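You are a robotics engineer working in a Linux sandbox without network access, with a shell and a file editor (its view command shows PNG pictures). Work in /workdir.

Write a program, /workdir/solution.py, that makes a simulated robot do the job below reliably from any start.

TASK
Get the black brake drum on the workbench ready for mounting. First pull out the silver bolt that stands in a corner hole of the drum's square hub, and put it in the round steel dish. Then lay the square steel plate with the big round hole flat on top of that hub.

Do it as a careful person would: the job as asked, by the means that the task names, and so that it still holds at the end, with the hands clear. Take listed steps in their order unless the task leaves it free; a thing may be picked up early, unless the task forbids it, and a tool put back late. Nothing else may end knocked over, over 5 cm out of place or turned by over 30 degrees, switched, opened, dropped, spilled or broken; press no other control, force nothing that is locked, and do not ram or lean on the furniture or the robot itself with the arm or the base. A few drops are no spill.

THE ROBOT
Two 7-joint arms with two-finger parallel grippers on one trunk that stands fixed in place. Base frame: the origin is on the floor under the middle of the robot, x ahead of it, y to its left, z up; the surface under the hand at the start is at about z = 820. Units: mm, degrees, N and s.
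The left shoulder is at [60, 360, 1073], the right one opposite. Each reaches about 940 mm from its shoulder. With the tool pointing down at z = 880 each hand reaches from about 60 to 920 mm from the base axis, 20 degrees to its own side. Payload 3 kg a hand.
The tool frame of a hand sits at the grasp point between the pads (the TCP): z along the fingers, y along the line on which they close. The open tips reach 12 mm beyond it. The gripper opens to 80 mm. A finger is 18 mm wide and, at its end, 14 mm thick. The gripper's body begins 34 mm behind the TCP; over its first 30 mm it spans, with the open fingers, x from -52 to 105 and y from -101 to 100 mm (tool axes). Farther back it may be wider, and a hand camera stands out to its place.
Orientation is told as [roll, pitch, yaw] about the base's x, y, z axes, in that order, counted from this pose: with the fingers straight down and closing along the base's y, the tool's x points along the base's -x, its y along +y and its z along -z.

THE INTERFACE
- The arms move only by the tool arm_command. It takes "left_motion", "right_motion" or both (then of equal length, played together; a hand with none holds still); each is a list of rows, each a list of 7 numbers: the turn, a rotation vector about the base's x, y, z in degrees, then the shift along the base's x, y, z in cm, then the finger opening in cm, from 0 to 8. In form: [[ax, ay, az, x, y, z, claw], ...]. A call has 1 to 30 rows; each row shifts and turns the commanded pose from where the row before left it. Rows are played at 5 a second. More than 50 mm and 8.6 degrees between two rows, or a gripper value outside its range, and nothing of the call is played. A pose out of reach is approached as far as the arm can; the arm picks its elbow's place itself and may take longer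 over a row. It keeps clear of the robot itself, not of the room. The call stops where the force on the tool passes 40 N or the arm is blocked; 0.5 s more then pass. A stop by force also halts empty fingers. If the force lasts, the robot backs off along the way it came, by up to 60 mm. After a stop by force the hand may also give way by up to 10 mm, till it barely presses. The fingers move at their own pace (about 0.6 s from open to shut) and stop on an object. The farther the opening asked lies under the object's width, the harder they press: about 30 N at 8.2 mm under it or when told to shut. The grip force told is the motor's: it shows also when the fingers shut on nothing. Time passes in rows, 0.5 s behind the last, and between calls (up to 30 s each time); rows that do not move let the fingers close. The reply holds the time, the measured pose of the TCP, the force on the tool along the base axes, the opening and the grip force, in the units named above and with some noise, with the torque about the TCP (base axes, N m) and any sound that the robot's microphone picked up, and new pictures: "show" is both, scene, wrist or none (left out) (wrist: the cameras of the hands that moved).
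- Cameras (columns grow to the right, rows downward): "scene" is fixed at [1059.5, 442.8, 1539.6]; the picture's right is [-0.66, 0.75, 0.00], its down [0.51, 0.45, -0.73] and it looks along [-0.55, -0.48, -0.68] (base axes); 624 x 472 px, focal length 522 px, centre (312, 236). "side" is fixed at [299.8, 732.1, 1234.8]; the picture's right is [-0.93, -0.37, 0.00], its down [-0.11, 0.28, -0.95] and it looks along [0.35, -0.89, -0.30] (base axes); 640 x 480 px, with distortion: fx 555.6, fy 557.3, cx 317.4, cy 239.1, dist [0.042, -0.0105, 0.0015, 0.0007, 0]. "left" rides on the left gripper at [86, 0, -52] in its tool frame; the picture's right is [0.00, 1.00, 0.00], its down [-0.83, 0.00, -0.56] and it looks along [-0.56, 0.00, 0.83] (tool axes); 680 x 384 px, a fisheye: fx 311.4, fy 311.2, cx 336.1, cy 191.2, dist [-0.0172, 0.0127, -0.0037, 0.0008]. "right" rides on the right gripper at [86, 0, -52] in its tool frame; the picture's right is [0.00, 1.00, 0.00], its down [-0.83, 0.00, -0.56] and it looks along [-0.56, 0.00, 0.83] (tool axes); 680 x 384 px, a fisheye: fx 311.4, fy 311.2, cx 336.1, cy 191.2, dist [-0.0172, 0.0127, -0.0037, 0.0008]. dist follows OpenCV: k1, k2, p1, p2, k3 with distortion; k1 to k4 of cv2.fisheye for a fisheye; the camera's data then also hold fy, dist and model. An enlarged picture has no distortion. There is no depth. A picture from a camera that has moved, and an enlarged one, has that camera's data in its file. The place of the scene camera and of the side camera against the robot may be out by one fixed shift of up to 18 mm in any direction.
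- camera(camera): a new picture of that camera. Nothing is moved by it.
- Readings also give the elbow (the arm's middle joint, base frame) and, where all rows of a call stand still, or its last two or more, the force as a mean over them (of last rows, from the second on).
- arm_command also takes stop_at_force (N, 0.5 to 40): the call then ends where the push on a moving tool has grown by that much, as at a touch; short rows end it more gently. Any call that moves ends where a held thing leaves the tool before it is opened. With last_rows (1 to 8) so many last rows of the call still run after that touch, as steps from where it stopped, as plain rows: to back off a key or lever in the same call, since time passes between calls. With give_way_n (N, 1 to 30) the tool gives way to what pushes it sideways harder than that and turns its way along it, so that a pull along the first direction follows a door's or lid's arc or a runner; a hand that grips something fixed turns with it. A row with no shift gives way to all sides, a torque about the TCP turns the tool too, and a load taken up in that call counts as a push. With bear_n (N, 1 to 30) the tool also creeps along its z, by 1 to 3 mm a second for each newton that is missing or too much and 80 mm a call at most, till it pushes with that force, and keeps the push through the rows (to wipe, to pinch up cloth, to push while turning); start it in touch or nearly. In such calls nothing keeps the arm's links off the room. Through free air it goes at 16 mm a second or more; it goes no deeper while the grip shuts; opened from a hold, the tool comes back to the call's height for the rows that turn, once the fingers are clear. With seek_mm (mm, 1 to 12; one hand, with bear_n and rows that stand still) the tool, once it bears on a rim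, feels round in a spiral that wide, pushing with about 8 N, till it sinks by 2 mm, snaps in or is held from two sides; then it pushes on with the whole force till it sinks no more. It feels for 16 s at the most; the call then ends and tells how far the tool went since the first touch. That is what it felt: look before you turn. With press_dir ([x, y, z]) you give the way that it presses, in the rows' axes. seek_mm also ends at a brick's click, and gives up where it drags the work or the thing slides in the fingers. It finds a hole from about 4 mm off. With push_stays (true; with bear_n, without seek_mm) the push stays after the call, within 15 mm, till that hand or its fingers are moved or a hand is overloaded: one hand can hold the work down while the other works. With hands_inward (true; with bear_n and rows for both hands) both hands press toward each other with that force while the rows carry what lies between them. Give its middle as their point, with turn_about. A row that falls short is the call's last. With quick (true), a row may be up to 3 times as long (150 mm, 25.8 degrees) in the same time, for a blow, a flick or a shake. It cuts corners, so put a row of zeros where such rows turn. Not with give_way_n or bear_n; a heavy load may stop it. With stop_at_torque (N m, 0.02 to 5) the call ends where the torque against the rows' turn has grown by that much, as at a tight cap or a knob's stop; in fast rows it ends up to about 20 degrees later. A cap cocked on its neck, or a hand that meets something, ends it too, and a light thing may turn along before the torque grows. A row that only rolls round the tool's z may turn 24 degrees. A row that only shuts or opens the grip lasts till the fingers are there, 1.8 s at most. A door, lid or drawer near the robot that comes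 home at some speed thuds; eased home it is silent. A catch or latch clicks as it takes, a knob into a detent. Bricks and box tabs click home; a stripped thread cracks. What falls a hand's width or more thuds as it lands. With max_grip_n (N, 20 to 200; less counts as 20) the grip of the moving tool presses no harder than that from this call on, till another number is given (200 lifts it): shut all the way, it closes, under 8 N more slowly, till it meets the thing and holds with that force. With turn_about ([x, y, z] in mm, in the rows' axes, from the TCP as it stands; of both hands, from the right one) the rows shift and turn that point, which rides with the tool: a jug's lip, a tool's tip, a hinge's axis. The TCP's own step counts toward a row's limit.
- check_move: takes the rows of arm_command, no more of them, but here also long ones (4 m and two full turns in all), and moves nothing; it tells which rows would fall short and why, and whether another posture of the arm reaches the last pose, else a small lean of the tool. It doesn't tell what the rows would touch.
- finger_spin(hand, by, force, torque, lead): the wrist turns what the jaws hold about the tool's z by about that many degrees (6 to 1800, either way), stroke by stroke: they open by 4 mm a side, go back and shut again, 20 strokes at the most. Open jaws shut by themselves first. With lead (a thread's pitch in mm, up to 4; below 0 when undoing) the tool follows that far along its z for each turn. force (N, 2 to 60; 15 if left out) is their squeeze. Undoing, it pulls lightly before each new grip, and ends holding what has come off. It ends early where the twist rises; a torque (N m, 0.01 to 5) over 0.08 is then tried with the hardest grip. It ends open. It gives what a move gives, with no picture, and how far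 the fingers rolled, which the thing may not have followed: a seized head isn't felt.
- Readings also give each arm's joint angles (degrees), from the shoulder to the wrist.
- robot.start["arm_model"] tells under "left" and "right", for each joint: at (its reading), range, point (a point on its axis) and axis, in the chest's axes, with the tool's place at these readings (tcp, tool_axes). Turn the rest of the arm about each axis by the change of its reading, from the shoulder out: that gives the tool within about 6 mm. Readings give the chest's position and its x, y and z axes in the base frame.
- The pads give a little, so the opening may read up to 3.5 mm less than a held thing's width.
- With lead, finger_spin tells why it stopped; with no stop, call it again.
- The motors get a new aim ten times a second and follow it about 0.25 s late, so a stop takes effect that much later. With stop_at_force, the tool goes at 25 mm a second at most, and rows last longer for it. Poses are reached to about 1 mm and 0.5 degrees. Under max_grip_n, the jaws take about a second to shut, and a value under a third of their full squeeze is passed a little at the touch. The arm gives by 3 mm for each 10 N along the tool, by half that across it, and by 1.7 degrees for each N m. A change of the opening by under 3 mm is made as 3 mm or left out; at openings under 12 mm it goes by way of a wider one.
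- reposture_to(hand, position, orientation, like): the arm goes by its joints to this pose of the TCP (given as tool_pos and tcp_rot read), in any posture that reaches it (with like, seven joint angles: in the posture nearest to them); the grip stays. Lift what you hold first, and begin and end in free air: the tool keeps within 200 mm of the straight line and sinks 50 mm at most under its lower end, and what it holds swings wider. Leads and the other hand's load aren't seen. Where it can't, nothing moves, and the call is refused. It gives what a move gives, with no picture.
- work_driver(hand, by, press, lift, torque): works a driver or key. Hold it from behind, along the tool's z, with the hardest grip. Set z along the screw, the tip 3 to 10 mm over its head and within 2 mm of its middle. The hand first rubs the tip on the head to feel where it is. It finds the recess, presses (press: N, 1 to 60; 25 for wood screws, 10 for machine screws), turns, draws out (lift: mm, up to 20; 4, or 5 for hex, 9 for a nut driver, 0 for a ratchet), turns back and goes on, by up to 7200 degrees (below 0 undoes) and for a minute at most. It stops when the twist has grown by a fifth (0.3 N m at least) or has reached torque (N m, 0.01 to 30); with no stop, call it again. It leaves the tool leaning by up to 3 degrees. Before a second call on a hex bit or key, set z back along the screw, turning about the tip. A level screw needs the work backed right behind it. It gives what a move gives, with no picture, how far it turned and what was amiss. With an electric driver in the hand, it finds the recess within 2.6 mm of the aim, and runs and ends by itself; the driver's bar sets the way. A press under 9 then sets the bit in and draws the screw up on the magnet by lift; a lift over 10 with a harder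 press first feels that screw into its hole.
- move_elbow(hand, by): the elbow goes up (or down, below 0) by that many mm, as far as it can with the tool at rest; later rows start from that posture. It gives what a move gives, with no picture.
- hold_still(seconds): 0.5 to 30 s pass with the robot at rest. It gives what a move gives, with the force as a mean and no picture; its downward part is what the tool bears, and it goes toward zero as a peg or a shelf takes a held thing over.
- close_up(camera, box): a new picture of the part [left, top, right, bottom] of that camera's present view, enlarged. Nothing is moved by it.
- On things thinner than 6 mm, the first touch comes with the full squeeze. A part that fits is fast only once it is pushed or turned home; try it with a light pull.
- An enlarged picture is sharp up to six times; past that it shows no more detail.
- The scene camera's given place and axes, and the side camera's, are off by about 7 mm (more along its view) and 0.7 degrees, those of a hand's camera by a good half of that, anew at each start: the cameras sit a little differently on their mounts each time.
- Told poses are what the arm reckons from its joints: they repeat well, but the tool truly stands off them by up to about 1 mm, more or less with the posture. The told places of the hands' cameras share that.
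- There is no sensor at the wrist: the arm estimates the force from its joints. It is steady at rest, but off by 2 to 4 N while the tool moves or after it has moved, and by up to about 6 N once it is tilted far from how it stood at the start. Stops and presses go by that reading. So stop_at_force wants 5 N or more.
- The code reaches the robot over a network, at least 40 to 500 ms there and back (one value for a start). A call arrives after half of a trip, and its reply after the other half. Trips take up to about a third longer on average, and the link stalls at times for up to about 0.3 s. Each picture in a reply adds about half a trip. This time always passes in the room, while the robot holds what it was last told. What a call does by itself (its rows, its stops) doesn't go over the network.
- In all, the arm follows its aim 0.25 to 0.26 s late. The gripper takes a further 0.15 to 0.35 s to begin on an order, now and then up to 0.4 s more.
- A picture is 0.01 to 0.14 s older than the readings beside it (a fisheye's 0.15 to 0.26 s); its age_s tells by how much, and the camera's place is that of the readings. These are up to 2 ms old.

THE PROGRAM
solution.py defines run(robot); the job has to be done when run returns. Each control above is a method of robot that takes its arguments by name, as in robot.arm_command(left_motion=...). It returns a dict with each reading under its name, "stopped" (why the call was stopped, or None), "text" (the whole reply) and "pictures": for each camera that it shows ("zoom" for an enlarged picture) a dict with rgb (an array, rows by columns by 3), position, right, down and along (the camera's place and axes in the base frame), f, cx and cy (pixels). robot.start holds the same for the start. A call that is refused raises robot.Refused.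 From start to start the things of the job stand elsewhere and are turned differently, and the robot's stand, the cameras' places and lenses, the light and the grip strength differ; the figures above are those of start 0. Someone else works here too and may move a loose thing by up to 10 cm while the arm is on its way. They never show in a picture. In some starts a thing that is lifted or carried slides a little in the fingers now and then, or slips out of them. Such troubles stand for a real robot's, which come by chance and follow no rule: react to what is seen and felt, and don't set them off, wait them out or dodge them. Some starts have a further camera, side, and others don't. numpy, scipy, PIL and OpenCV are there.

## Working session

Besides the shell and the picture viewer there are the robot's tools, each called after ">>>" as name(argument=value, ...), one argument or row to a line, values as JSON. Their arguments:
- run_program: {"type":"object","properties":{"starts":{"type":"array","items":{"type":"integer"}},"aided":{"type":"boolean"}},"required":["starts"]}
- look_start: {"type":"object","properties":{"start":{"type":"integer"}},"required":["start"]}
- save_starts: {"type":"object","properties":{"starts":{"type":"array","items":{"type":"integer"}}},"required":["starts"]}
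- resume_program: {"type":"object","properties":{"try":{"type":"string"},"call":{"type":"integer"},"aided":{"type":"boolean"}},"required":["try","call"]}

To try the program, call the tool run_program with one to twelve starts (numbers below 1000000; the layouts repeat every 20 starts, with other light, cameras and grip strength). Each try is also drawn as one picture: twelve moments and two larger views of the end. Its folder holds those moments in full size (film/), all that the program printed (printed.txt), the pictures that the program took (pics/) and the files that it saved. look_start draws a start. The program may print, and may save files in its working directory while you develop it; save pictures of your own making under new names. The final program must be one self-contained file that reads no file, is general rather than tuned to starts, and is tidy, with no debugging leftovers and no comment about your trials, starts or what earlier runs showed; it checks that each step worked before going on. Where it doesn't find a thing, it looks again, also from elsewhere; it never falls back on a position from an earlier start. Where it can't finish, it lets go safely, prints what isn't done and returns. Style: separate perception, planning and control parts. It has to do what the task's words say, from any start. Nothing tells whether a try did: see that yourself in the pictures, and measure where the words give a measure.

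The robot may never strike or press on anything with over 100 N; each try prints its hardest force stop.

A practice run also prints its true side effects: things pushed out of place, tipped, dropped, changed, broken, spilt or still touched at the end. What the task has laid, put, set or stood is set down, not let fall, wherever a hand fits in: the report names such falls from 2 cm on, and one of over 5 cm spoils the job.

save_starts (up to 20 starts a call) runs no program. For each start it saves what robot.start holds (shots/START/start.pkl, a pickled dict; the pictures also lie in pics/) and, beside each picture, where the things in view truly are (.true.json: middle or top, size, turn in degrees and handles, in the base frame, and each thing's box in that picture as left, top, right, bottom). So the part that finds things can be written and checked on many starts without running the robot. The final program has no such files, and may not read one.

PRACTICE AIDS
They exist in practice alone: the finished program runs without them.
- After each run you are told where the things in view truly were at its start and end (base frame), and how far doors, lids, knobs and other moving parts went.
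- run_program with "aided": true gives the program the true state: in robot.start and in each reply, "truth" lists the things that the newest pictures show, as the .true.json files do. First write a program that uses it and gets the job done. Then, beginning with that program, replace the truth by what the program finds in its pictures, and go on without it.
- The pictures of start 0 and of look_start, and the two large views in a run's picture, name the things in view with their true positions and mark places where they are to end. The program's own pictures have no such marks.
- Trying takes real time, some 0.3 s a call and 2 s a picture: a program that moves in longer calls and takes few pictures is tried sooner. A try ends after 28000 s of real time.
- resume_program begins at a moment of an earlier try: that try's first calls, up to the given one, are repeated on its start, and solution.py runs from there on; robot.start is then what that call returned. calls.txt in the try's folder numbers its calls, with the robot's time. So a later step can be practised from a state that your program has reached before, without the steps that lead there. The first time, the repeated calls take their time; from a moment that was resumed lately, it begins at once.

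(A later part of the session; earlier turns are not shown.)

```bash
cd /workdir && cat src/c_plan.py
```

```text
# ======================================================================================
# Planning
# ======================================================================================

def box_points(xs, ys, zs):
    return np.array(list(itertools.product(xs, ys, zs)), float)


HAND_POINTS = np.vstack([
    box_points((-34, 0, 34), np.linspace(-102, 102, 11), (-34, -72, -110)),     # body
    box_points((-53,), (-22, 0, 22), (-34, -62, -90)),                          # box on its front
    box_points((64, 85, 106), (-20, 0, 20), (-34, -72)),                        # camera
])
PLATE_HULL = np.vstack([square(np.add(PLATE_HALF, 2), height, 0, 1, 14).points for height in (-1, PLATE_THICK + 1)])
CAMERA_PLACE = (86.0, 0.0, -52.0)
WRIST_BACK, WRIST_OFFSET, LINK_RADIUS = 207.0, 88.0, 65.0
WRIST_REACH = (228.0, 706.0)        # nearest and farthest distance of the wrist from the shoulder
WINDING = {"left": (-198.0, 108.0), "right": (-108.0, 198.0)}   # yaw against the arm's own direction
HOVER, OVER_BOSS = 55.0, 22.0       # heights from which a thing is approached
THREAD_START, UNSCREW = 13.0, 60.0  # the lift at which the bolt's thread catches, and the turn allowed to free it
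BOLT_OPENING, SPREAD = 34.0, 42.0


def finger_points(opening):
    half = opening / 2
    return box_points((-FINGER_HALF_WIDTH, 0, FINGER_HALF_WIDTH),
                      (-half - FINGER_THICK, -half, half, half + FINGER_THICK), (TIP_LENGTH, 0, -16))


def block_gap(points, block):
    """Distance of points from an upright block with rounded corners; negative inside.

    block: x and y of its middle, half length and half width of its core, the radius round that, and its height.
    """
    beyond = abs(points[:, :2] - block[:2]) - block[2:4]
    out = np.linalg.norm(np.maximum(beyond, 0), axis=1) + np.minimum(beyond.max(axis=1), 0) - block[4]
    up = points[:, 2] - block[5]
    return np.where((out > 0) & (up > 0), np.hypot(out, up), np.maximum(out, up))


BOSS = (0, 0, 0, 0, BOSS_RADIUS, BOSS_TOP)
HUB = (0, 0, HUB_HALF[0] - 14, HUB_HALF[1] - 14, 14, HUB_TOP)
DRUM_BODY = (0, 0, 0, 0, DRUM_RADIUS, DRUM_RIM)
FITTINGS = ((78, 0, 0, 0, 9, DRUM_FITTINGS), (-70, 42, 0, 0, 8, DRUM_RIM + 11), (0, 102, 0, 16, 8, DRUM_FITTINGS))
DRUM_IN_DETAIL = (BOSS, HUB, DRUM_BODY, *FITTINGS)
DRUM_IN_BULK = (BOSS, HUB, (0, 0, 0, 0, DRUM_RADIUS, DRUM_RIM + 5), (0, 0, 0, 0, DRUM_RADIUS - 8, DRUM_FITTINGS))


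@dataclass
class World:
    """What is known of the things on the bench."""
    drum: Place = None
    dish: Place = None
    plate: Place = None
    bench: Chart = None

    def gaps(self, points, floor=0.0, drum_shape=DRUM_IN_BULK):
        """Distance of each point from the drum, the dish, and a level that high over the bench."""
        gaps = [points[:, 2] - BENCH_Z - floor]
        if self.drum is not None:
            gaps += [block_gap(self.drum.to_own(points), block) for block in drum_shape]
        if self.dish is not None:
            gaps.append(self.dish_gap(points))
        return np.min(gaps, axis=0)

    def gap(self, points, *options):
        return float(self.gaps(points, *options).min())

    def relief(self, centre):
        """A grid round a point, at the height that the middle of a loose bolt would have at each place."""
        grid = level_grid(np.append(centre[:2] - 450, BENCH_Z + 10), centre + 450, 1.5)
        for place, radius, height in ((self.dish, DISH_FLOOR_RADIUS, DISH_FLOOR), (self.drum, DRUM_RADIUS, DRUM_RIM),
                                      (self.drum, max(HUB_HALF) + 6, HUB_TOP)):
            grid[span(grid, place.pos) < radius, 2] = BENCH_Z + height + 10
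        return grid

    def dish_gap(self, points):
        """The dish is hollow: a floor, and a wall that slopes out to the rim."""
        radius, height = span(points, self.dish.pos), points[:, 2] - BENCH_Z
        wall = np.interp(height, (DISH_FLOOR, DISH_RIM), (DISH_FLOOR_RADIUS, DISH_RADIUS - 2))
        beside = np.maximum(wall - radius, radius - DISH_RADIUS - 2)
        over = height - DISH_RIM
        from_wall = np.where((beside > 0) & (over > 0), np.hypot(beside, over), np.maximum(beside, over))
        return np.where(radius < wall, np.minimum(from_wall, height - DISH_FLOOR), from_wall)

    def clutter_risk(self, points):
        """How deep the points reach into the space that small things on the bench may take up."""
        if self.bench is None:
            return 0.0
        doubt = np.clip(1 - self.bench.room(points) / 20, 0, 1)
        return float(np.max(doubt * np.maximum(BENCH_Z + CLUTTER_TOP - points[:, 2], 0)))


class Reach:
    """A rough model of what one arm can do. It ranks poses; the robot's own check has the last word."""

    def __init__(self, side, start):
        self.side = side
        in_chest = np.array(start["arm_model"][side]["point"][0])
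        self.shoulder = np.array(start["chest position"]) + in_chest @ np.array(start["chest axes"])

    def direction(self, point):
        return bearing(np.asarray(point)[:2] - self.shoulder[:2])

    def yaws(self, point, step):
        low, high = WINDING[self.side]
        return self.direction(point) + np.arange(np.ceil(low / step), np.floor(high / step) + 1) * step

    def wrist(self, pose):
        along = pose.axes[:, 2]
        top = pose.pos - WRIST_BACK * along
        out = top - self.shoulder
        out = out - (out @ along) * along
        return top - WRIST_OFFSET * out / np.linalg.norm(out)

    def strain(self, *poses):
        """Zero for easy poses, growing near the arm's limits, and infinite past them."""
        worst = 0.0
        for pose in poses:
            distance = np.linalg.norm(self.wrist(pose) - self.shoulder)
            winding = pose.yaw - self.direction(pose.pos)
            spare = min(distance - WRIST_REACH[0], WRIST_REACH[1] - distance)
            spare_turn = min(winding - WINDING[self.side][0], WINDING[self.side][1] - winding)
            if spare < 0 or spare_turn < -1:
                return np.inf
            sideways = abs(pose.tilt * np.sin(np.radians(winding)))
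            worst = max(worst, max(0, 1 - spare / 20) + max(0, 1 - spare_turn / 20) * 0.6 + sideways / 30)
        return worst

    def crowding(self, pose, world, least=6.0, drum_shape=DRUM_IN_BULK):
        """Zero where hand and forearm are well clear of everything, and infinite nearer than `least`."""
        hand = pose.to_base(HAND_POINTS)
        wrist = self.wrist(pose)
        forearm = wrist + np.linspace(0, 0.5, 6)[:, None] * (self.shoulder + 150 * UP - wrist)
        gap = min(world.gap(hand, 0, drum_shape), world.gap(forearm) - LINK_RADIUS)
        return np.inf if gap < least else 2 * max(0, 1 - gap / 22) + world.clutter_risk(hand) / 5

    def drawn_in(self, pose):
        """The pose brought near enough to the shoulder for the tool to turn freely."""
        return pose.shifted(-heading(self.direction(pose.pos)) * max(0.0, span(pose.pos, self.shoulder) - 620))

    def lookouts(self):
        """High poses from which the hand camera, one after another, sees all that the arm can reach."""
        for swing, tilt in itertools.product((0, -40, 40), (-10, 20)):
            yield Pose(self.shoulder + 520 * heading(swing) + 70 * UP, swing, tilt)

    def rest(self):
        """Where the hand waits, out of the way of the other arm and of the cameras."""
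        out = 25.0 if self.side == "left" else -25.0
        return Pose(self.shoulder + 310 * heading(out) + 150 * UP, out)


def ranked(options):
    """The plans of (cost, plan) pairs, cheapest first, without the impossible ones."""
    return [plan for cost, plan in sorted(options, key=lambda option: option[0]) if np.isfinite(cost)]


def look_poses(reach, world, target, winding=0.0, height=110.0, angle=30.0):
    """Poses, with about the given winding, whose camera sees the target at about that angle from the tool's z."""
    options = []
    for off, tilt, back in itertools.product(range(-60, 61, 15), (0, -12, -24, 15), (-45, -20, 0, 40, 80, 130)):
        yaw = reach.direction(target) + winding + off
        pose = Pose(target + height * UP - back * heading(yaw), yaw, tilt)
        while world.gap(pose.to_base(np.vstack([HAND_POINTS, finger_points(80)])), CLUTTER_TOP) < 35:
            pose = pose.raised(15)
        sight = target - pose.to_base(CAMERA_PLACE)
        slant = np.degrees(np.arctan2(sight @ heading(yaw), -sight[2]))
        cost = abs(off) / 30 + abs(tilt) / 30 + abs(slant + tilt - angle) / 10 + abs(slant) / 40
        hidden = world.gap(target - np.linspace(0.1, 0.7, 13)[:, None] * sight, 0, DRUM_IN_DETAIL) < 0
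        options.append((cost + reach.strain(pose) + 4 * hidden, pose))
    return ranked(options)


def bolt_grasps(reach, world, head):
    """(cost, pose) of grasps of the bolt's head, whose top is at `head`, with room left to unscrew it.

    A lowered camera lets the bolt be laid down flatter later.
    """
    for yaw, tilt in itertools.product(reach.yaws(head, 10), (-25, -20, -10, 0, 10, 20, 30)):
        pose = Pose(head + heading(yaw) * (TIP_LENGTH - 4) * np.sin(np.radians(tilt)), yaw, tilt)
        pose = pose.at_height(head[2] - BOLT_HEAD + 1.5 - 0.03 * abs(tilt) + pose.tip_drop)
        undone = pose.raised(THREAD_START).swung(head, UNSCREW)
        boss_gap = span(pose.to_base(finger_points(BOLT_OPENING)), world.drum.pos).min() - BOSS_RADIUS
        cost = reach.strain(pose, pose.raised(HOVER), undone, undone.raised(HOVER))
        if boss_gap > 4 and np.isfinite(cost):
            cost += reach.crowding(pose, world) + reach.crowding(undone, world)
            yield cost + abs(tilt + 20) / 25 + max(0, 1 - boss_gap / 12), pose


@dataclass(frozen=True)
class Grasp(Pose):
    """A pose of the tool, and the opening with which the fingers come down to it."""
    opening: float = 0.0


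def bolt_between_pads(bolt, pose):
    """How pads at that pose would meet a loose bolt: a cost, the height of the touch, and its span along their line."""
    local = bolt.seen_from(pose)
    way = local.axes[:, 2]
    along, radius = BOLT_RINGS.T
    x, y, _ = (local.pos + along[:, None] * way).T
    ahead, aside = (radius * np.sqrt(max(1 - part ** 2, 0)) for part in way[:2])
    on_pads, near = abs(x) < FINGER_HALF_WIDTH - 2, abs(x) - ahead < FINGER_HALF_WIDTH + 2
    if not on_pads.any():
        return np.inf, 0.0, (0.0, 0.0)
    ring = np.argmax(on_pads * (radius - abs(x) / 20))
    cost = min(3 * abs(way[1]), 13 - 12 * abs(way[1])) + abs(x[ring]) / 8 + abs(along[ring]) / 25
    cost += 0.5 * (radius[near].max() > radius[ring])
    return cost, bolt.above(along[ring])[2], ((y - aside)[near].min(), (y + aside)[near].max())


def loose_grasps(reach, world, bolt):
    """(cost, grasp) of the ways to take a bolt that lies, leans or stands somewhere, best across its shank."""
    yaws = reach.yaws(bolt.pos, 15) + wrap(bearing(bolt.axes[:, 2]) - reach.direction(bolt.pos), 15)
    for yaw, tilt, ahead in itertools.product(yaws, (0, -12, 12, -22, 25, 40), (-22, -16, -10, -5, 0, 5, 10, 16, 22)):
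        pose = Pose(bolt.pos + heading(yaw) * (ahead + 5 * np.sin(np.radians(tilt))), yaw, tilt).raised(5)
        cost, z, (low, high) = bolt_between_pads(bolt, pose)
        pose = pose.at_height(z + pose.tip_drop)
        cost += abs(tilt) / 20 + reach.strain(pose, pose.raised(HOVER))
        if np.isinf(cost) or np.isinf(reach.crowding(pose, world, 0.0, DRUM_IN_DETAIL)):
            continue
        for depth, (left, right) in itertools.product((8, 5, 3), ((9, 9), (3, 9), (9, 3), (3, 3))):
            grasp = Grasp(pose.to_base((0, (low - left + high + right) / 2, 0)) - depth * UP, yaw, tilt,
                          high - low + left + right)
            fingers = grasp.to_base(finger_points(grasp.opening))
            if world.gap(np.vstack([fingers + lift * UP for lift in (3, 13, 23, 33)]), 0, DRUM_IN_DETAIL) > 1.5:
                tight = (8 - depth) / 5 + (18 - left - right) / 12
                yield cost + tight + reach.crowding(grasp, world, 2.5, DRUM_IN_DETAIL), grasp
                break


def touch_pose(pose, point):
    """The pose, turned like `pose`, that has the lowest edge of the shut finger tips at a point."""
    return pose.shifted(point - pose.to_base((-FINGER_HALF_WIDTH * np.sign(pose.tilt), 0, TIP_LENGTH)))


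def bolt_layings(reach, world, bolt, opening, chart):
    """Poses that lay the held bolt into the dish, as flat as can be and on a free part of its floor.

    bolt: its place in the tool frame. opening: that of the fingers as they let go. chart: what lies in the dish.
    """
    floor = world.dish.above(DISH_FLOOR)
    spots = floor + box_points(np.arange(-44, 45, 4), np.arange(-44, 45, 4), (0,))
    spots = spots[span(spots, floor) < 45]
    along, radii = np.array([-22, -12, 0, 10, 18]), np.array([4, 5, 6, FLANGE_RADIUS, 9])
    options = []
    for yaw, tilt in itertools.product(reach.yaws(floor, 15), (30, 20, 10, 0, -10, -20)):
        hold = Pose(np.zeros(3), yaw, tilt)
        held = bolt.carried_by(hold)
        way, lean = heading(bearing(held.axes[:, 2])), np.radians(held.lean)
        free = (chart.room(spots[:, None] + along[:, None] * way) - radii).min(axis=1)
        lowest = min(held.pos[2] + (BOLT_RINGS @ (np.cos(lean), -np.sin(lean))).min(), -hold.tip_drop)
        tip = np.append(held.above(-BOLT_LENGTH / 2)[:2], lowest)
        for index in np.argsort(-free)[:6]:
            pose = hold.shifted(spots[index] - way * BOLT_LENGTH / 2 - tip)
            if world.dish_gap(pose.raised(3).to_base(finger_points(opening))).min() > 2:
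                cost = reach.strain(pose, pose.raised(HOVER)) + reach.crowding(pose, world)
                options.append((cost + abs(80 - held.lean) / 25 + max(0, 9 - free[index]) / 2, pose))
    return ranked(options)


def bench_layings(reach, world):
    """Poses low over the bench, well clear of the drum and the dish, from which a small thing can be set down."""
    spots = [reach.shoulder * (1, 1, 0) + BENCH_Z * UP + distance * heading(swing)
             for distance, swing in itertools.product((450, 550), range(-40, 41, 20))]
    centre = (world.drum or world.dish).pos
    poses = [Pose(spot + CLUTTER_TOP * UP, reach.direction(spot)) for spot in spots]
    return ranked((span(pose.pos, centre) / 100 + reach.crowding(pose, world, 40), pose) for pose in poses)


def spread_depth(tilt):
    """How deep the finger tips go into the plate's hole: little, so that the boss can enter it from below."""
    return min(6.0 + abs(tilt) / 7, PLATE_THICK - 1)


def plate_grasp(plate, yaw, tilt):
    """The pose that has the finger tips in the middle of the plate's hole."""
    pose = Pose(plate.above(PLATE_THICK), yaw, tilt)
    lean = np.radians(tilt)
    pose = pose.shifted(heading(yaw) * (TIP_LENGTH - 2) * np.sin(lean))
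    return pose.raised(pose.tip_drop - spread_depth(tilt))


def pose_for_plate(held, pose, goal):
    """The pose, with the yaw and tilt of `pose`, that brings the middle of the held plate to `goal`."""
    return pose.shifted(goal - held.carried_by(pose).pos)


def plate_grasps(reach, world, plate, tilts):
    """(cost, pose) of every way in which one arm can take the plate."""
    for yaw, tilt in itertools.product(reach.yaws(plate.pos, 10), tilts):
        pose = plate_grasp(plate, yaw, tilt)
        cost = reach.strain(pose, pose.raised(HOVER))
        if np.isfinite(cost):
            cost += reach.crowding(pose, world) + abs(tilt) / 12
        if np.isfinite(cost):
            yield cost, pose


def hub_layings(reach, world, held, grasp):
    """(cost, pose) of the ways to hold the plate over the boss with its corner holes over those of the hub."""
    twist = wrap(world.drum.yaw - held.carried_by(grasp).yaw, 180)
    for extra in (-360, -180, 0, 180, 360):
        pose = pose_for_plate(held, replace(grasp, yaw=grasp.yaw + twist + extra), world.drum.above(BOSS_TOP))
        yield reach.strain(pose, pose.raised(OVER_BOSS)) + abs(twist + extra) / 150, pose


@dataclass(frozen=True)
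class Transfer:
    """One move of the plate: "mount" puts it on the hub, "lift" and "slide" bring it to a handier spot."""
    kind: str
    reach: Reach
    grasp: Pose
    laying: Pose


def mounts(reach, world):
    """(cost, transfer) of the ways in which one arm can bring the plate straight onto the hub."""
    if block_gap(world.drum.to_own(world.plate.to_base(PLATE_HULL)), DRUM_BODY).min() < 3:
        return
    for cost, grasp in plate_grasps(reach, world, world.plate, (0, -8, 8, -15, 15)):
        for more, laying in hub_layings(reach, world, world.plate.seen_from(grasp), grasp):
            yield cost + more, Transfer("mount", reach, grasp, laying)


def relay_spots(reaches, world):
    """(cost, point) of bare spots of the bench, by how well an arm can bring the plate from there onto the hub."""
    spots = world.bench.grid[::4, ::4].reshape(-1, 3)
    rooms = world.bench.room(spots)
    bare = (rooms > PLATE_RADIUS + 8) & (span(spots, world.drum.pos) > DRUM_RADIUS + 115)
    onto = [min(reach.strain(Pose(world.drum.above(BOSS_TOP + 40), reach.direction(world.drum.pos), tilt)) + abs(tilt) / 10
                for tilt in (0, -8, -15)) for reach in reaches]
    for spot, room in zip(spots[bare], rooms[bare]):
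        handy = min(cost + 2 * reach.strain(Pose(spot + 30 * UP, reach.direction(spot))) for cost, reach in zip(onto, reaches))
        nearer = min(span(spot, reach.shoulder) for reach in reaches) < 760
        if span(spot, world.plate.pos) > 50 and nearer:
            yield min(handy, 6.0) + max(0, 110 - room) / 15 + span(spot, world.plate.pos) / 300, spot


def relays(reach, world, spots):
    """(cost, transfer) of the ways in which one arm can bring the plate to one of the spots; sliding is preferred."""
    plate = world.plate
    grasps = sorted(plate_grasps(reach, world, plate, (0, -10, 10, -18, 18, 24, 30, 35)), key=lambda option: option[0])
    firm = [option for option in grasps if abs(option[1].tilt) < 20]
    least_room = min(PLATE_RADIUS + 5, world.bench.room(plate.pos[None])[0] - 4)
    found = 0
    for spot_cost, spot in spots:
        can_slide = world.bench.room(np.linspace(plate.pos, spot, 20)).min() > least_room
        for (cost, grasp), twist in itertools.product((grasps if can_slide else firm)[:6], (0, -30, 30, -60, 60)):
            laying = pose_for_plate(plate.seen_from(grasp), replace(grasp, yaw=grasp.yaw + twist), spot)
            low = [grasp.towards(laying, share) for share in ((0.33, 0.67, 1) if can_slide else (1,))]
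            cost += spot_cost + reach.strain(*low, laying.raised(HOVER)) + abs(twist) / 60 + (0 if can_slide else 2)
            if np.isfinite(cost):
                cost += max(reach.crowding(pose, world) for pose in low)
                found += np.isfinite(cost)
                yield cost, Transfer("slide" if can_slide else "lift", reach, grasp, laying)
        if found > 300:
            return


def drags(reach, world):
    """(cost, transfer) of the ways to draw the plate away from the drum with the finger tips pressed on its rim."""
    plate = world.plate
    out = bearing(plate.pos - world.drum.pos)
    spots = [(sx * x, sy * y, PLATE_THICK) for x, y in ((38, 0), (0, 40), (40, 20), (18, 44), (42, 46))
             for sx, sy in itertools.product((1, -1), repeat=2)]
    for spot, yaw, tilt in itertools.product(plate.to_base(np.unique(spots, axis=0)), reach.yaws(plate.pos, 10),
                                             (0, -12, -20, 20, 35)):
        off = wrap(bearing(spot - plate.pos) - out)
        grasp = touch_pose(Pose(spot, yaw, tilt), spot)
        laying = grasp.shifted(heading(out + off / 2) * (DRUM_RADIUS + 95 - span(plate.pos, world.drum.pos)))
        cost = abs(off) / 30 + abs(tilt) / 15 + reach.strain(grasp, laying, grasp.raised(HOVER))
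        if abs(off) < 75 and np.isfinite(cost):
            yield cost + reach.crowding(grasp, world, 4.0) + reach.crowding(laying, world), Transfer("drag", reach, grasp, laying)


def transfers(reaches, world, may_relay=True):
    """The ways to move the plate next, best first."""
    options = [option for reach in reaches for option in mounts(reach, world)]
    if may_relay and world.bench is not None and min((cost for cost, _ in options), default=np.inf) > 4:
        spots = sorted(relay_spots(reaches, world), key=lambda option: option[0])
        options += [(cost + 3, transfer) for reach in reaches for cost, transfer in relays(reach, world, spots)]
    if may_relay and span(world.plate.pos, world.drum.pos) < DRUM_RADIUS + 70:
        options += [(cost + 8, transfer) for reach in reaches for cost, transfer in drags(reach, world)]
    return ranked(options)


def handiest(reaches, world):
    """The arms' models in the order of how well they can move the plate."""
    return [transfer.reach for transfer in transfers(reaches, world)] + sorted(
        reaches, key=lambda reach: span(reach.shoulder, world.plate.pos))[:1]


def path_poses(waypoints):
    """Poses at short steps along the waypoints."""
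    for a, b in zip(waypoints, waypoints[1:]):
        steps = int(max(np.linalg.norm(b.pos - a.pos) / 25, abs(b.yaw - a.yaw) / 12)) + 2
        yield from (a.towards(b, share) for share in np.linspace(0, 1, steps))


def route(reach, world, start, goal, load=(), gap=20.0):
    """Waypoints from start to goal: straight if that is clear, else over the top, no higher than needed.

    Far out, the arm draws in before it turns the tool. load: points of a held thing in the tool frame.
    """
    points = np.vstack([HAND_POINTS, finger_points(40), *load])

    def lifted(waypoints):
        for z in min(start.pos[2], goal.pos[2]) + np.arange(0, 400, 10):
            high = [pose.at_height(max(z, pose.pos[2])) for pose in waypoints]
            if all(world.gap(pose.to_base(points), CLUTTER_TOP) >= gap for pose in path_poses(high)):
                break
        return [*high, goal]

    inner = reach.drawn_in(start), reach.drawn_in(goal)
    for vias in ((), inner[1:], inner[:1], inner):
        waypoints = lifted([start, *vias, goal])
        if np.isfinite(reach.strain(*list(path_poses(waypoints))[1:-1])):
            return waypoints
    return lifted([start, *inner, goal])
```

```bash
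cd /workdir && cat src/d_ctl.py src/x_dev.py build.sh ed.py
```

```text
# ======================================================================================
# Control
# ======================================================================================

FAST, CARRY, SLOW, CREEP = 45.0, 26.0, 12.0, 2.0    # longest row, in mm
ROW_TURN, ROW_LIMIT = 8.0, 28
TOUCH_FORCE, SEAT_FORCE, PULL_FORCE, DRAG_FORCE, SLIDE_FORCE = 6.0, 8.0, 10.0, 15.0, 20.0
EMPTY, RELEASE = 4.0, 11.0          # shut fingers narrower than this hold nothing; how far they open to let go
DISH_FRAMING = {"height": 135, "angle": 18}


def row_between(a, b, opening):
    spin = Rotation.from_matrix(b.axes @ a.axes.T).as_rotvec(degrees=True)
    return [float(value) for value in (*spin, *(b.pos - a.pos) / 10, opening / 10)]


def rows_through(poses, opening):
    return [row_between(a, b, opening) for a, b in zip(poses, poses[1:])]


class Arm:
    """Moves one arm. Rows count from the commanded pose, so that pose is tracked here as `aim`."""

    def __init__(self, robot, side):
        self.robot, self.side = robot, side
        self.reach, self.eye = Reach(side, robot.start), Eye()
        self.reading = robot.start
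        self.aim = self.measured(0.0)
        self.opening = float(np.clip(round(self.width), 0, 80))
        self.holds = None           # the place of a held thing in the tool frame

    @property
    def pace(self):
        return CARRY if self.holds else FAST

    @property
    def axes(self):
        return turn("xyz", self.reading[self.side + "_tcp_rot"]) @ TOOL_DOWN

    @property
    def pos(self):
        return np.array(self.reading[self.side + "_tool_pos"], float)

    def to_base(self, points):
        return self.pos + np.asarray(points) @ self.axes.T

    @property
    def width(self):
        return float(self.reading[self.side + "_width"])

    @property
    def force(self):
        return np.array(self.reading[self.side + "_wrist_force"], float)

    def measured(self, about_yaw):
        """The pose that the readings tell, with the winding nearest to that yaw."""
        _, tilt, yaw = self.reading[self.side + "_tcp_rot"]
        return Pose(self.pos, about_yaw + wrap(yaw - about_yaw), tilt)

    def can_pass(self, waypoints):
        """Asks the robot whether the tool can go through the waypoints from where it is."""
        poses = [self.aim]
        for goal in waypoints:
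            start = poses[-1]
            count = int(abs(goal.yaw - start.yaw) / 60) + 1
            poses += [start.towards(goal, (k + 1) / count) for k in range(count)]
        try:
            reply = self.robot.check_move(**{self.side + "_motion": rows_through(poses, self.opening)})
        except self.robot.Refused:
            return False
        return "would fall short" not in reply["text"]

    def play(self, poses, **options):
        """Plays one call through the poses, and tells why it was stopped, if it was."""
        rows = rows_through([self.aim, *poses], self.opening)
        self.reading = self.robot.arm_command(**{self.side + "_motion": rows}, **options)
        stopped = self.reading["stopped"]
        if stopped:
            yaw = self.reading[self.side + "_tcp_rot"][2]
            near = min([self.aim, *poses], key=lambda pose: np.linalg.norm(pose.pos - self.pos) + abs(wrap(pose.yaw - yaw)))
            self.aim = self.measured(near.yaw)
        else:
            self.aim = poses[-1]
        return stopped

    def move(self, waypoints, pace=FAST):
        """Goes through the waypoints, easing in and out of each leg."""
        for goal in waypoints:
            start = self.aim
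            angle = np.hypot(goal.yaw - start.yaw, goal.tilt - start.tilt)
            length = 1.5 * max(np.linalg.norm(goal.pos - start.pos) / pace, angle / min(ROW_TURN, pace / 4))
            calls = int(np.ceil(length / ROW_LIMIT)) if length > 0.05 else 0
            for call in range(calls):
                time = np.linspace(0, 1, int(np.ceil(length / calls)) + 1)[1:]
                stopped = self.play([start.towards(goal, (call + s) / calls) for s in time * time * (3 - 2 * time)])
                if stopped:
                    raise Trouble(f"the {self.side} arm was stopped ({stopped})")
            miss = np.linalg.norm(self.pos - goal.pos)
            if miss > 8:
                self.aim = self.measured(goal.yaw)
                raise Trouble(f"the {self.side} arm fell short by {miss:.0f} mm")

    def settle(self, goal, tolerance=1.0):
        """Goes to a pose nearby, and trims away what the arm misses it by."""
        self.move([goal], SLOW)
        for _ in range(2):
            miss = goal.pos - self.pos
            if np.linalg.norm(miss) < tolerance:
                break
            self.play([self.aim.shifted(0.7 * miss)])

    def feel(self, goal, force=TOUCH_FORCE, pace=CREEP):
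        """Goes gently toward a pose, and tells whether it met something on the way. A stop counts once it repeats."""
        last_stop = None
        while True:
            start = self.aim
            count = int(np.ceil(max(np.linalg.norm(goal.pos - start.pos) / pace, abs(goal.yaw - start.yaw) / 5, 1)))
            steps = [start.towards(goal, (k + 1) / count) for k in range(count)]
            if self.play(steps[:ROW_LIMIT], stop_at_force=force):
                if last_stop is not None and np.linalg.norm(self.pos - last_stop) < 1.5:
                    return True
                last_stop = self.pos
            elif count <= ROW_LIMIT:
                return False

    def grip(self, opening):
        self.opening = opening
        self.play([self.aim])

    def rise(self, height=HOVER):
        self.move([self.aim.raised(height)], SLOW)

    def picture(self):
        return self.robot.camera(camera=self.side)["pictures"][self.side]

    def view(self):
        return self.eye.view(self.picture())




import pickle, traceback, builtins
_real_run = run
_eyes = []
_eye_init = Eye.__init__
def _init(s): _eye_init(s); _eyes.append(s)
Eye.__init__ = _init
class _Proxy:
    def __init__(s, robot): s._r, s.log, s.Refused, s.start = robot, [], robot.Refused, robot.start; s.t=0; s.add('start', {}, robot.start)
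    def add(s, name, kw, r):
        r = dict(r); s.t = r.get('time', s.t); r['mounts'] = dict(zip(SIDES, [e.state[:6].copy() for e in _eyes]))
        r['pictures'] = {c: {**p, 'rgb': cv2.imencode('.png', p['rgb'])[1]} for c, p in r.get('pictures', {}).items()}
        s.log.append((name, kw, r))
    def __getattr__(s, name):
        f = getattr(s._r, name)
        def call(**kw):
            try: r = f(**kw)
            except s.Refused as e: s.log.append((name, kw, 'REFUSED %s' % e)); builtins.print('REFUSED', name, e); raise
            s.add(name, kw, r); return r
        return call
def run(robot):
    global print
    p = _Proxy(robot)
    print = lambda *a: builtins.print('[%d %.0fs]' % (len(p.log) - 1, p.t), *(str(x).replace('; the commanded pose is now the measured one', '').replace('. ', ' ') for x in a))
    try: _real_run(p)
    except Exception: builtins.print(traceback.format_exc()[-500:])
    finally: pickle.dump(p.log, open('log.pkl', 'wb'))
#!/bin/bash
cd /workdir/src; cat a_head.py b1_see.py b2_fit.py b3_bolt.py c_plan.py d_ctl.py e_job.py $1 > ../solution.py; python3 -m py_compile ../solution.py && wc -l ../solution.py
def sub(f,a,b):
    s=open('/workdir/src/'+f).read(); assert s.count(a)==1,(f,a,s.count(a)); open('/workdir/src/'+f,'w').write(s.replace(a,b))
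def between(f,a,b,new):
    """replace from the start of marker a up to (not including) marker b"""
    s=open('/workdir/src/'+f).read(); assert s.count(a)==1,(f,a,s.count(a)); i=s.index(a); j=s.index(b,i+1) if b else len(s)
    open('/workdir/src/'+f,'w').write(s[:i]+new+s[j:])
```

```bash
cd /workdir && cat src/e_job.py
```

```text
class Cell:
    """The robot at its bench: it gets the arms about, and keeps what is known of the things up to date."""

    def __init__(self, robot):
        self.robot = robot
        self.arms = [Arm(robot, side) for side in SIDES]
        self.world = World()
        self.ruled_out = []         # (part, place) where a close look did not show that part

    def go(self, arm, goals, then=lambda goal: [], load=()):
        """Goes to the first of the goals that the arm can reach, and can go on from as `then` tells; returns it."""
        for goal in goals[:12]:
            waypoints = route(arm.reach, self.world, arm.aim, goal, load)
            if arm.can_pass(waypoints + then(goal)):
                arm.move(waypoints, arm.pace)
                return goal
        raise Trouble(f"the {arm.side} arm has no way to where it is needed")

    def hover(self, arm, goals, then=lambda goal: [], load=()):
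        """Goes to over the first of the goals that the arm can reach; returns that goal."""
        def onward(above):
            return [above.raised(-HOVER), *then(above.raised(-HOVER))]

        return self.go(arm, [goal.raised(HOVER) for goal in goals], onward, load).raised(-HOVER)

    def park(self, *arms):
        for arm in arms:
            if span(arm.aim.pos, arm.reach.rest().pos) > 10:
                self.go(arm, [arm.reach.rest()])

    def engage(self, arm):
        self.park(*(other for other in self.arms if other is not arm))

    def fixed_view(self, camera="scene"):
        self.park(*self.arms)
        return View.of(self.robot.camera(camera=camera)["pictures"][camera])

    def overviews(self):
        """Views of the whole bench: from the fixed cameras first, then from the hands."""
        for camera in ("scene", "side"):
            if camera in self.robot.start["pictures"]:
                yield self.fixed_view(camera)
        for arm in self.arms:
            self.engage(arm)
            for pose in arm.reach.lookouts():
                self.go(arm, [pose])
                yield arm.view()

    def seek(self, *parts):
        """Finds roughly those of the parts whose place is not known."""
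        missing = [part for part in parts if getattr(self.world, part.name) is None]
        views = self.overviews()
        while missing:
            view = next(views, None)
            if view is None:
                self.ruled_out.clear()
                raise Trouble(f"the {missing[0].name} is nowhere to be seen")
            for part in list(missing):
                avoided = [place for other, place in self.ruled_out if other is part]
                avoided += [self.world.drum] if self.world.drum is not None else []
                for place in rough_places(view, part, BENCH_Z):
                    if all(span(place.pos, other.pos) > 60 for other in avoided):
                        setattr(self.world, part.name, place)
                        missing.remove(part)
                        break

    def sight(self, arm, part):
        """Finds a part in a new picture from where the hand is. Returns that view, and how far the part has moved."""
        known = getattr(self.world, part.name)
        picture = arm.picture()
        place = arm.eye.find(picture, part, known.pos, 130)
        if place is None:
            return None, np.inf
        place = place.turned(180) if abs(wrap(place.yaw - known.yaw)) > 90 else place
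        setattr(self.world, part.name, place)
        return arm.eye.view(picture), span(place.pos, known.pos) + abs(wrap(place.yaw - known.yaw))

    def examine(self, arm, part, windings, **framing):
        """Looks at a part from several sides, following it if it is not where it was; returns the views."""
        views = []
        for winding in (*windings, windings[0], -windings[0] + 30):
            known = getattr(self.world, part.name)
            self.go(arm, look_poses(arm.reach, self.world, known.above(part.top), winding, **framing))
            view, shift = self.sight(arm, part)
            views = [*views, view] if shift < 25 else [view] if shift < 60 else []
            if len(views) == len(windings):
                return views
        if views:
            return views
        self.ruled_out.append((part, known))
        setattr(self.world, part.name, None)
        raise Trouble(f"the {part.name} is not where it was thought to be")

    def confirm(self, arm, part):
        """Updates the place of a part from where the hand hovers; returns its small shift."""
        known = getattr(self.world, part.name)
        if self.sight(arm, part)[1] > 10:
            raise Trouble(f"the {part.name} has moved")
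        return getattr(self.world, part.name).pos - known.pos

    def filled_holes(self, arm):
        """Looks at the drum, and tells which corner holes of its hub are not seen to be empty."""
        views = self.examine(arm, DRUM, (55, -55))
        return CORNER_HOLES[~np.any([open_holes(view, self.world.drum) for view in views], axis=0)]


# ======================================================================================
# The job
# ======================================================================================

ATTEMPTS = 8


class BoltStep:
    """Brings the bolt from its hole in the hub into the dish."""
    goal = "the bolt is not in the dish"

    def __init__(self, cell):
        self.cell, self.world = cell, cell.world
        self.arm = None
        self.survey = []            # (pose of the hand or None, view), from while the bolt stood in its hole
        self.loosened = False

    def attempt(self):
        self.cell.seek(DRUM, DISH)
        self.arm = self.arm or min(self.cell.arms, key=lambda arm: max(
            span(arm.reach.shoulder, self.world.drum.pos) + 30, span(arm.reach.shoulder, self.world.dish.pos)))
        self.cell.engage(self.arm)
        if not self.arm.holds:
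            self.arm.grip(80)
            if self.loosened:
                self.retrieve()
            else:
                self.take_from_hub()
        self.lay_in_dish()

    def take_from_hub(self):
        scene = self.cell.fixed_view()
        holes = self.cell.filled_holes(self.arm)
        if len(holes) != 1:
            raise Trouble(f"{len(holes)} holes of the hub look filled")
        head = self.world.drum.to_base((*holes[0], BOLT_TOP))
        self.take_survey(scene, head)
        self.pull(head)

    def take_survey(self, scene, head):
        """Keeps pictures of the drum and of the way to the dish, so that a dropped bolt would show as a change."""
        arm, world = self.arm, self.world
        way = world.dish.pos - world.drum.pos
        between = world.drum.pos + way / 2 + 30 * heading(bearing(way))
        views = [(None, scene)]
        for target, winding, height in ((world.drum.above(HUB_TOP), -55, 180), (world.drum.above(HUB_TOP), 55, 180),
                                        (between, 70, 240), (between, -70, 240)):
            pose = self.cell.go(arm, look_poses(arm.reach, world, target, winding, height, 24))
            views.append((pose, arm.view()))
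        world.drum = by_label([view for _, view in views[1:]], world.drum)
        standing = head + box_points((-11, 11), (-11, 11), (2, HUB_TOP - BOLT_TOP))
        self.survey = [(pose, view.without(standing) if pose else view) for pose, view in views]

    def pull(self, head):
        """Draws the bolt out of its hole; `head` is the place of its top."""
        arm, world = self.arm, self.world
        on_drum = world.drum.to_own(head)
        arm.grip(0)
        grasp = self.cell.hover(arm, ranked(bolt_grasps(arm.reach, world, head)),
                                lambda grasp: [grasp.raised(THREAD_START).swung(head, UNSCREW).raised(HOVER)])
        self.cell.confirm(arm, DRUM)
        grasp, head = grasp.shifted(world.drum.to_base(on_drum) - head), world.drum.to_base(on_drum)

        touch = touch_pose(grasp, head)
        arm.move([touch.raised(25)], SLOW)
        touched = arm.feel(touch.raised(-6))
        standing = arm.pos[2] - touch.pos[2]
        if not touched or not has_stayed(arm.view(), DRUM.rough_outline, world.drum):
            raise Trouble("the bolt's head was not felt where it was seen")
        arm.move([grasp.raised(standing + BOLT_HEAD + 3)], SLOW)
        arm.grip(BOLT_OPENING)
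        if arm.feel(grasp.raised(standing)):
            raise Trouble("the fingers met something beside the bolt")
        arm.settle(grasp.raised(standing))
        arm.grip(0)
        if not 11 < arm.width < 18.5:
            raise Trouble(f"the fingers shut to {arm.width:.0f} mm, not on the bolt's head")
        bolt = Place(head + (standing - BOLT_LENGTH / 2) * UP).seen_from(arm)
        self.loosened = True
        self.unscrew(grasp, head)
        self.lift(bolt, grasp.pos[2] + HOVER)

    def unscrew(self, grasp, head):
        """Draws the bolt up with a light pull, turning it anticlockwise where its thread catches."""
        def stage(lift, twist):
            return grasp.raised(lift).swung(head, twist)

        arm = self.arm
        caught = arm.feel(stage(THREAD_START + 6, UNSCREW * 2 / 3), PULL_FORCE, 1.0)
        while caught and arm.aim.yaw < grasp.yaw + UNSCREW - 1:
            twist = min(arm.aim.yaw - grasp.yaw + 20, UNSCREW)
            arm.move([stage(arm.aim.pos[2] - grasp.pos[2], twist)], SLOW)
            caught = arm.feel(stage(THREAD_START + 6, twist), PULL_FORCE, 1.0)
        if caught or arm.feel(arm.aim.at_height(grasp.pos[2] + 28), PULL_FORCE):
            raise Trouble("the bolt is still caught in its hole")

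    def lift(self, bolt, z):
        self.arm.holds = bolt
        self.arm.move([self.arm.aim.at_height(z)], SLOW)
        self.check_hold()

    def check_hold(self):
        if self.arm.width < EMPTY:
            raise Trouble("the bolt has slipped out")

    def retrieve(self):
        """Finds the bolt after it has left the hand, and takes it up again."""
        arm, world = self.arm, self.world
        self.cell.examine(arm, DISH, (0,), **DISH_FRAMING)
        heads = [world.drum.to_base((*hole, BOLT_TOP)) for hole in self.cell.filled_holes(arm)]
        for spot in itertools.chain((head - 12 * UP for head in heads), self.changed_spots()):
            bolt = self.inspect(spot)
            print("spot", spot.round(), "bolt", bolt.pos.round(), "lean %.0f score %.2f" % (bolt.lean, bolt.score))
            for head in heads:
                if np.linalg.norm(bolt.above(BOLT_LENGTH / 2) - head) < 5 and bolt.lean < 25:
                    return self.pull(head)
            if bolt.score > BOLT_SURE:
                return self.pick_up(bolt)
        raise Trouble("the dropped bolt is nowhere to be seen")

    def changed_spots(self):
        """Takes the pictures of the survey once more, and tells where they differ."""
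        pairs = []
        for pose, before in self.survey[::-1]:
            if pose:
                self.cell.go(self.arm, [pose])
            pairs.append((before, self.arm.view() if pose else self.cell.fixed_view()))
        yield from changed_spots(pairs, self.world.relief(self.world.drum.pos))

    def inspect(self, spot):
        """Looks closely at a spot from all sides, and fits the bolt to what is seen."""
        views = []
        for winding in np.linspace(*WINDING[self.arm.side], 9)[1::2]:
            self.cell.go(self.arm, look_poses(self.arm.reach, self.world, spot, winding, 90, 26))
            views.append(self.arm.view())
        return fit_bolt(views, spot)

    def pick_up(self, bolt):
        arm = self.arm
        grasp = self.cell.hover(arm, ranked(loose_grasps(arm.reach, self.world, bolt)))
        arm.grip(grasp.opening)
        arm.move([grasp.raised(32)], SLOW)
        if arm.feel(grasp.raised(-2)):
            arm.play([arm.aim.raised(1.5)])
        dz = arm.pos[2] - grasp.pos[2]
        arm.grip(0)
        print("grasp", bolt.seen_from(grasp).pos.round(), bolt.seen_from(grasp).axes[:, 2].round(1), "tilt %.0f open %.0f dz %.1f w %.1f" % (grasp.tilt, grasp.opening, dz, arm.width))
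        if arm.width < EMPTY:
            raise Trouble("the fingers missed the bolt")
        held = bolt.seen_from(arm)
        if arm.feel(arm.aim.shifted(12 * (bolt.axes[:, 2] if bolt.lean < 55 else UP)), PULL_FORCE):
            raise Trouble("what the fingers hold does not come up")
        self.lift(held, grasp.pos[2] + HOVER)

    def lay_in_dish(self):
        arm, world = self.arm, self.world
        view, = self.cell.examine(arm, DISH, (0,), **DISH_FRAMING)
        before = dish_chart(view, world.dish)
        laying = self.cell.hover(arm, bolt_layings(arm.reach, world, arm.holds, arm.width + RELEASE, before))
        laying = laying.shifted(self.cell.confirm(arm, DISH))
        arm.feel(laying.raised(-4))
        self.check_hold()
        if arm.pos[2] > laying.pos[2] + 14 or not has_stayed(arm.view(), DISH.outline, world.dish):
            raise Trouble("the bolt did not get down into the dish")
        self.let_go()
        arm.grip(80)
        view, = self.cell.examine(arm, DISH, (0,), **DISH_FRAMING)
        after = dish_chart(view, world.dish)
        area = np.sum(after.taken & (before.room(after.grid) > 2)) * after.step ** 2
        print("new area", area)
        if area < 120:
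            raise Trouble("the bolt does not show in the dish")

    def let_go(self):
        self.arm.holds = None
        self.arm.grip(self.arm.width + RELEASE)
        self.arm.rise()

    def recover(self):
        """Gets the hand clear after a trouble. It keeps the bolt if that is out of its hole."""
        arm = self.arm
        if arm is None:
            return
        if arm.width < EMPTY:
            arm.holds = None
        elif not arm.holds and arm.opening == 0:
            arm.grip(arm.width + RELEASE)
        if arm.pos[2] < BENCH_Z + 220:
            arm.rise()

    def give_up(self):
        """Sets a bolt that is still in the hand down on the bench, in front of the drum."""
        arm = self.arm
        if arm and arm.holds:
            self.cell.hover(arm, bench_layings(arm.reach, self.world))
            if arm.feel(arm.aim.at_height(BENCH_Z)):
                self.let_go()


class PlateStep:
    """Lays the plate on the hub."""
    goal = "the plate does not lie flat on the hub"

    def __init__(self, cell):
        self.cell, self.world = cell, cell.world
        self.arm = None
        self.pick_up = None         # the pose at which the held plate was taken
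        self.mounted = False

    def attempt(self):
        for _ in range(4):
            if self.mounted:
                return self.check()
            self.cell.seek(DRUM, PLATE)
            plan = self.choose()
            print(plan.kind, self.arm.side, round(plan.grasp.tilt))
            {"mount": self.mount, "lift": self.shift, "slide": self.slide, "drag": self.drag}[plan.kind](plan)
        raise Trouble("the plate could not be brought within reach of the hub")

    def chart_bench(self):
        """Charts the bare bench from the scene camera, set right by the plate, whose place a hand has measured."""
        view = self.cell.fixed_view()
        for place in rough_places(view, PLATE, BENCH_Z):
            if span(place.pos, self.world.plate.pos) < 70:
                chart = bench_chart(view, place)
                self.world.bench = Chart(chart.grid + self.world.plate.pos - place.pos, chart.taken)
                return

    def choose(self):
        """Plans the next move of the plate, looks at it with the arm that is to make it, and goes over it."""
        cell, world = self.cell, self.world
        self.chart_bench()
        reaches = [arm.reach for arm in cell.arms]
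        for arm in dict.fromkeys(cell.arms[reaches.index(reach)] for reach in handiest(reaches, world)):
            self.arm = arm
            cell.engage(arm)
            arm.grip(80)
            sees_drum = bool(ranked(mounts(arm.reach, world)))
            if sees_drum and len(cell.filled_holes(arm)):
                raise Trouble("the hub is not bare")
            cell.examine(arm, PLATE, (0,) if sees_drum else (55, -55))
            arm.grip(0)
            plans = [plan for plan in transfers(reaches, world) if plan.reach is arm.reach]
            for plan in [plan for plan in plans if sees_drum or plan.kind != "mount"][:15]:
                there = route(arm.reach, world, arm.aim, plan.grasp.raised(HOVER))
                lifted = plan.kind in ("mount", "lift")
                onward = route(arm.reach, world, there[-1], plan.laying.raised(OVER_BOSS)) if lifted else []
                if arm.can_pass([*there, plan.grasp, *onward, plan.laying]):
                    arm.move(there)
                    return replace(plan, grasp=plan.grasp.shifted(cell.confirm(arm, PLATE)))
        raise Trouble("neither arm has a way to move the plate")

    def enter(self, grasp):
        """Puts the shut fingers into the plate's hole, down to the bench. Returns the grasp, set right by what
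        was seen and felt."""
        arm, world = self.arm, self.world
        arm.move([grasp.raised(25)], SLOW)
        lift = PLATE_THICK - spread_depth(grasp.tilt)
        touched = arm.feel(grasp.raised(-lift - 8))
        plate = sight_held_plate(arm.view(), world.plate)
        if not touched or plate is None or arm.pos[2] > grasp.pos[2] + 4:
            raise Trouble("the fingers did not get into the plate's hole")
        grasp = grasp.shifted((plate.pos - world.plate.pos) * (1, 1, 0)).at_height(arm.pos[2] - 0.6 + lift)
        world.plate = plate.laid_at(BENCH_Z)
        return grasp

    def slide(self, plan):
        """Slides the plate along the bench, with the shut fingers in its hole."""
        arm = self.arm
        grasp = self.enter(plan.grasp).at_height(arm.pos[2] + 2)
        arm.move([grasp], SLOW)
        stuck = arm.feel(plan.laying.at_height(grasp.pos[2]), SLIDE_FORCE, 5.0)
        self.world.plate = replace(self.world.plate, pos=self.world.plate.pos + (arm.pos - grasp.pos) * (1, 1, 0))
        arm.move([arm.aim.shifted(4 * heading(bearing(grasp.pos - arm.pos)))], SLOW)
        arm.rise()
        if stuck:
            raise Trouble("the plate met something on the bench")

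    def drag(self, plan):
        """Draws the plate out from under the drum, with the finger tips pressed on it."""
        arm = self.arm
        arm.move([plan.grasp.raised(15)], SLOW)
        if not arm.feel(plan.grasp.raised(-5)):
            raise Trouble("the plate was not felt where it was seen")
        start, shift = arm.aim, (plan.laying.pos - plan.grasp.pos) * (1, 1, 0)
        arm.play([start.shifted(shift * share) for share in (0, 0, 0, 0, *np.linspace(0, 1, 22))],
                 bear_n=DRAG_FORCE, press_dir=[0, 0, -1])
        arm.aim = arm.measured(start.yaw)
        self.world.plate = replace(self.world.plate, pos=self.world.plate.pos + shift)
        arm.rise()

    def lift(self, plan):
        """Lifts the plate on the fingers, spread in its hole."""
        arm = self.arm
        self.pick_up = self.enter(plan.grasp)
        arm.settle(self.pick_up)
        arm.grip(SPREAD)
        if not self.has_hold():
            raise Trouble("the fingers found no hold in the plate's hole")
        arm.holds = self.world.plate.seen_from(arm)
        arm.rise()
        self.check_hold(arm.view())

    def has_hold(self):
        return self.arm.width < SPREAD - 6

    def check_hold(self, view):
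        """Sees how the plate hangs on the fingers, and returns the space that it takes up."""
        arm = self.arm
        plate = sight_held_plate(view, arm.holds.carried_by(arm))
        if plate is None or not self.has_hold():
            raise Trouble("the plate is not seen in the hand")
        arm.holds = plate.seen_from(arm)
        return plate.to_base(PLATE_HULL)

    def shift(self, plan):
        self.lift(plan)
        self.set_down(plan.laying)

    def set_down(self, laying):
        arm = self.arm
        self.cell.hover(arm, [laying], load=[arm.holds.to_base(PLATE_HULL)])
        if not arm.feel(laying.raised(-8), SEAT_FORCE) or arm.pos[2] > laying.pos[2] + 12:
            raise Trouble("the plate did not come down on the bench")
        self.world.plate = arm.holds.carried_by(arm).laid_at(BENCH_Z)
        self.let_go()

    def mount(self, plan):
        def over_boss():
            return min((pose for _, pose in hub_layings(arm.reach, world, arm.holds, arm.aim)),
                       key=lambda pose: abs(pose.yaw - plan.laying.yaw))

        def check_drum():
            view = arm.view()
            if not has_stayed(view.without(self.check_hold(view)), DRUM_EDGE, world.drum):
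                raise Trouble("the drum has moved")

        arm, world = self.arm, self.world
        self.lift(plan)
        self.cell.go(arm, [over_boss().raised(OVER_BOSS)], load=[arm.holds.to_base(PLATE_HULL)])
        check_drum()
        laying = over_boss()
        arm.settle(laying.raised(6))
        if not arm.feel(laying.raised(-14), SEAT_FORCE):
            raise Trouble("the plate did not come down on the boss")
        print("tips over boss %.1f sunk %.1f w %.1f" % (arm.pos[2] - arm.aim.tip_drop - self.world.drum.above(BOSS_TOP)[2], laying.pos[2] - arm.pos[2], arm.width))
        check_drum()
        self.let_go()
        self.mounted = True

    def let_go(self):
        arm = self.arm
        arm.holds = None
        arm.play([arm.aim.raised(1.5)])
        arm.grip(max(arm.width - 10, 12))
        arm.rise()

    def check(self):
        """Sees that the plate lies flat on the hub, round the boss."""
        arm, seat = self.arm, self.world.drum.above(HUB_TOP)
        arm.grip(80)
        self.cell.go(arm, look_poses(arm.reach, self.world, seat))
        plate, _ = locate(arm.view(), PLATE.outline, seat, 30, (0, 6, 12), lean=5.0)
        print("plate on hub", round(plate.score, 2), (plate.pos - seat).round(1), round(plate.lean, 1), round(wrap(plate.yaw - self.world.drum.yaw, 180), 1))
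        if plate.score < SURE or plate.lean > 2.5 or span(plate.pos, seat) > 4 or abs(plate.pos[2] - seat[2]) > 4:
            raise Trouble("the plate is not seen flat on the hub")

    def recover(self):
        """Gets the hand clear after a trouble. A plate that is still in it goes back to where it was taken."""
        arm = self.arm
        if arm is None:
            return
        if arm.holds and not self.has_hold():
            arm.holds = self.world.plate = None
        if arm.holds:
            self.set_down(self.pick_up)
        elif arm.pos[2] < BENCH_Z + 220:
            arm.rise()

    give_up = recover


def carry_out(step, refusal):
    """Tries a step until it has worked; if it will not, lets go safely. Tells whether it is done."""
    for action in (step.attempt, step.recover) * ATTEMPTS + (step.give_up,):
        try:
            action()
            if action == step.attempt:
                return True
        except (Trouble, refusal) as trouble:
            print(f"Trouble: {trouble}.")
    return False


def run(robot):
    cell = Cell(robot)
    steps = [BoltStep(cell), PlateStep(cell)]
    while steps and carry_out(steps[0], robot.Refused):
        steps.pop(0)
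    for step in steps:
        print(f"Not done: {step.goal}.")
    try:
        cell.park(*cell.arms)
    except (Trouble, robot.Refused) as trouble:
        print(f"The hands are not parked: {trouble}.")
```

```bash
cd /workdir && cat lg.py && ls runs | tail -30 && ls runs/016_start13 && cat runs/016_start13/printed.txt | head -40
```

```text
import pickle,sys,glob,cv2,numpy as np
def load(run):
    L=pickle.load(open(glob.glob(f'runs/*{run}/log.pkl')[-1],'rb')); return L
def pic(r,c=None):
    p=dict(r['pictures'][c] if c else list(r['pictures'].values())[0]); p['rgb']=cv2.imdecode(p['rgb'],1); return p
def tr(r,key):
    T=r.get('truth') or []; T=T['things'] if isinstance(T,dict) else T
    t=[t for t in T if key in t['name']]; return (t[0]['centre'],t[0]['yaw'],t[0]['tilt']) if t else None
def show(L,a,b):
    for i,(n,kw,r) in list(enumerate(L))[a:b]:
        if isinstance(r,str): print(i,n,r[:150]); continue
        if n=='camera': print(i,'CAM',kw['camera'],*[f'{k}={tr(r,k)}'.replace('.0','').replace(' ','') for k in('silver','plate','drum') if tr(r,k)]); continue
        if n=='check_move': print(i,'check','SHORT' if 'would fall short' in r['text'] else 'ok'); continue
        s=[k[:-7] for k in kw if k.endswith('_motion')]
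        if not s: print(i,n); continue
        s=s[0]; print(i,'%.0fs'%r['time'],s[0],len(kw[s+'_motion']),'F%s'%kw.get('stop_at_force',''),np.round(r[s+'_tool_pos'],1).tolist(),np.round(r[s+'_tcp_rot']).astype(int).tolist(),'f',np.round(r[s+'_wrist_force']).astype(int).tolist(),'w',r[s+'_width'],(r['stopped'] or '')[:110])
if __name__=='__main__':
    L=load(sys.argv[1]); a,b=(int(x) for x in sys.argv[2:4]); show(L,a,b)
    if len(sys.argv)>4:
        from mont import mont
        I=[i for i in range(a,min(b,len(L))) if L[i][0]=='camera'][-int(sys.argv[4]):]
        mont([pic(L[i][2])['rgb'][...,::-1] for i in I],2 if len(I)<5 else 3,'v/m.png',0.8,I)
013_start18
013_start19
013_start4
013_start5
013_start8
013_start9
014_start10
014_start11
014_start12
014_start13
014_start14
014_start18
014_start2
014_start20
014_start5
014_start6
014_start7
014_start8
015_start22
015_start26
015_start27
015_start31
015_start32
015_start36
016_start13
016_start15
016_start17
016_start18
016_start20
016_start32
calls.txt
film
film.png
log.pkl
pics
printed.txt
solution.py
[33 49s] Trouble: the bolt's head was not felt where it was seen.
[64 96s] Trouble: the bolt's head was not felt where it was seen.
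[95 143s] Trouble: the bolt's head was not felt where it was seen.
[126 191s] Trouble: the bolt's head was not felt where it was seen.
[157 238s] Trouble: the bolt's head was not felt where it was seen.
[188 285s] Trouble: the bolt's head was not felt where it was seen.
[219 333s] Trouble: the bolt's head was not felt where it was seen.
[250 380s] Trouble: the bolt's head was not felt where it was seen.
[251 382s] Not done: the bolt is not in the dish.
[251 382s] Not done: the plate does not lie flat on the hub.
```

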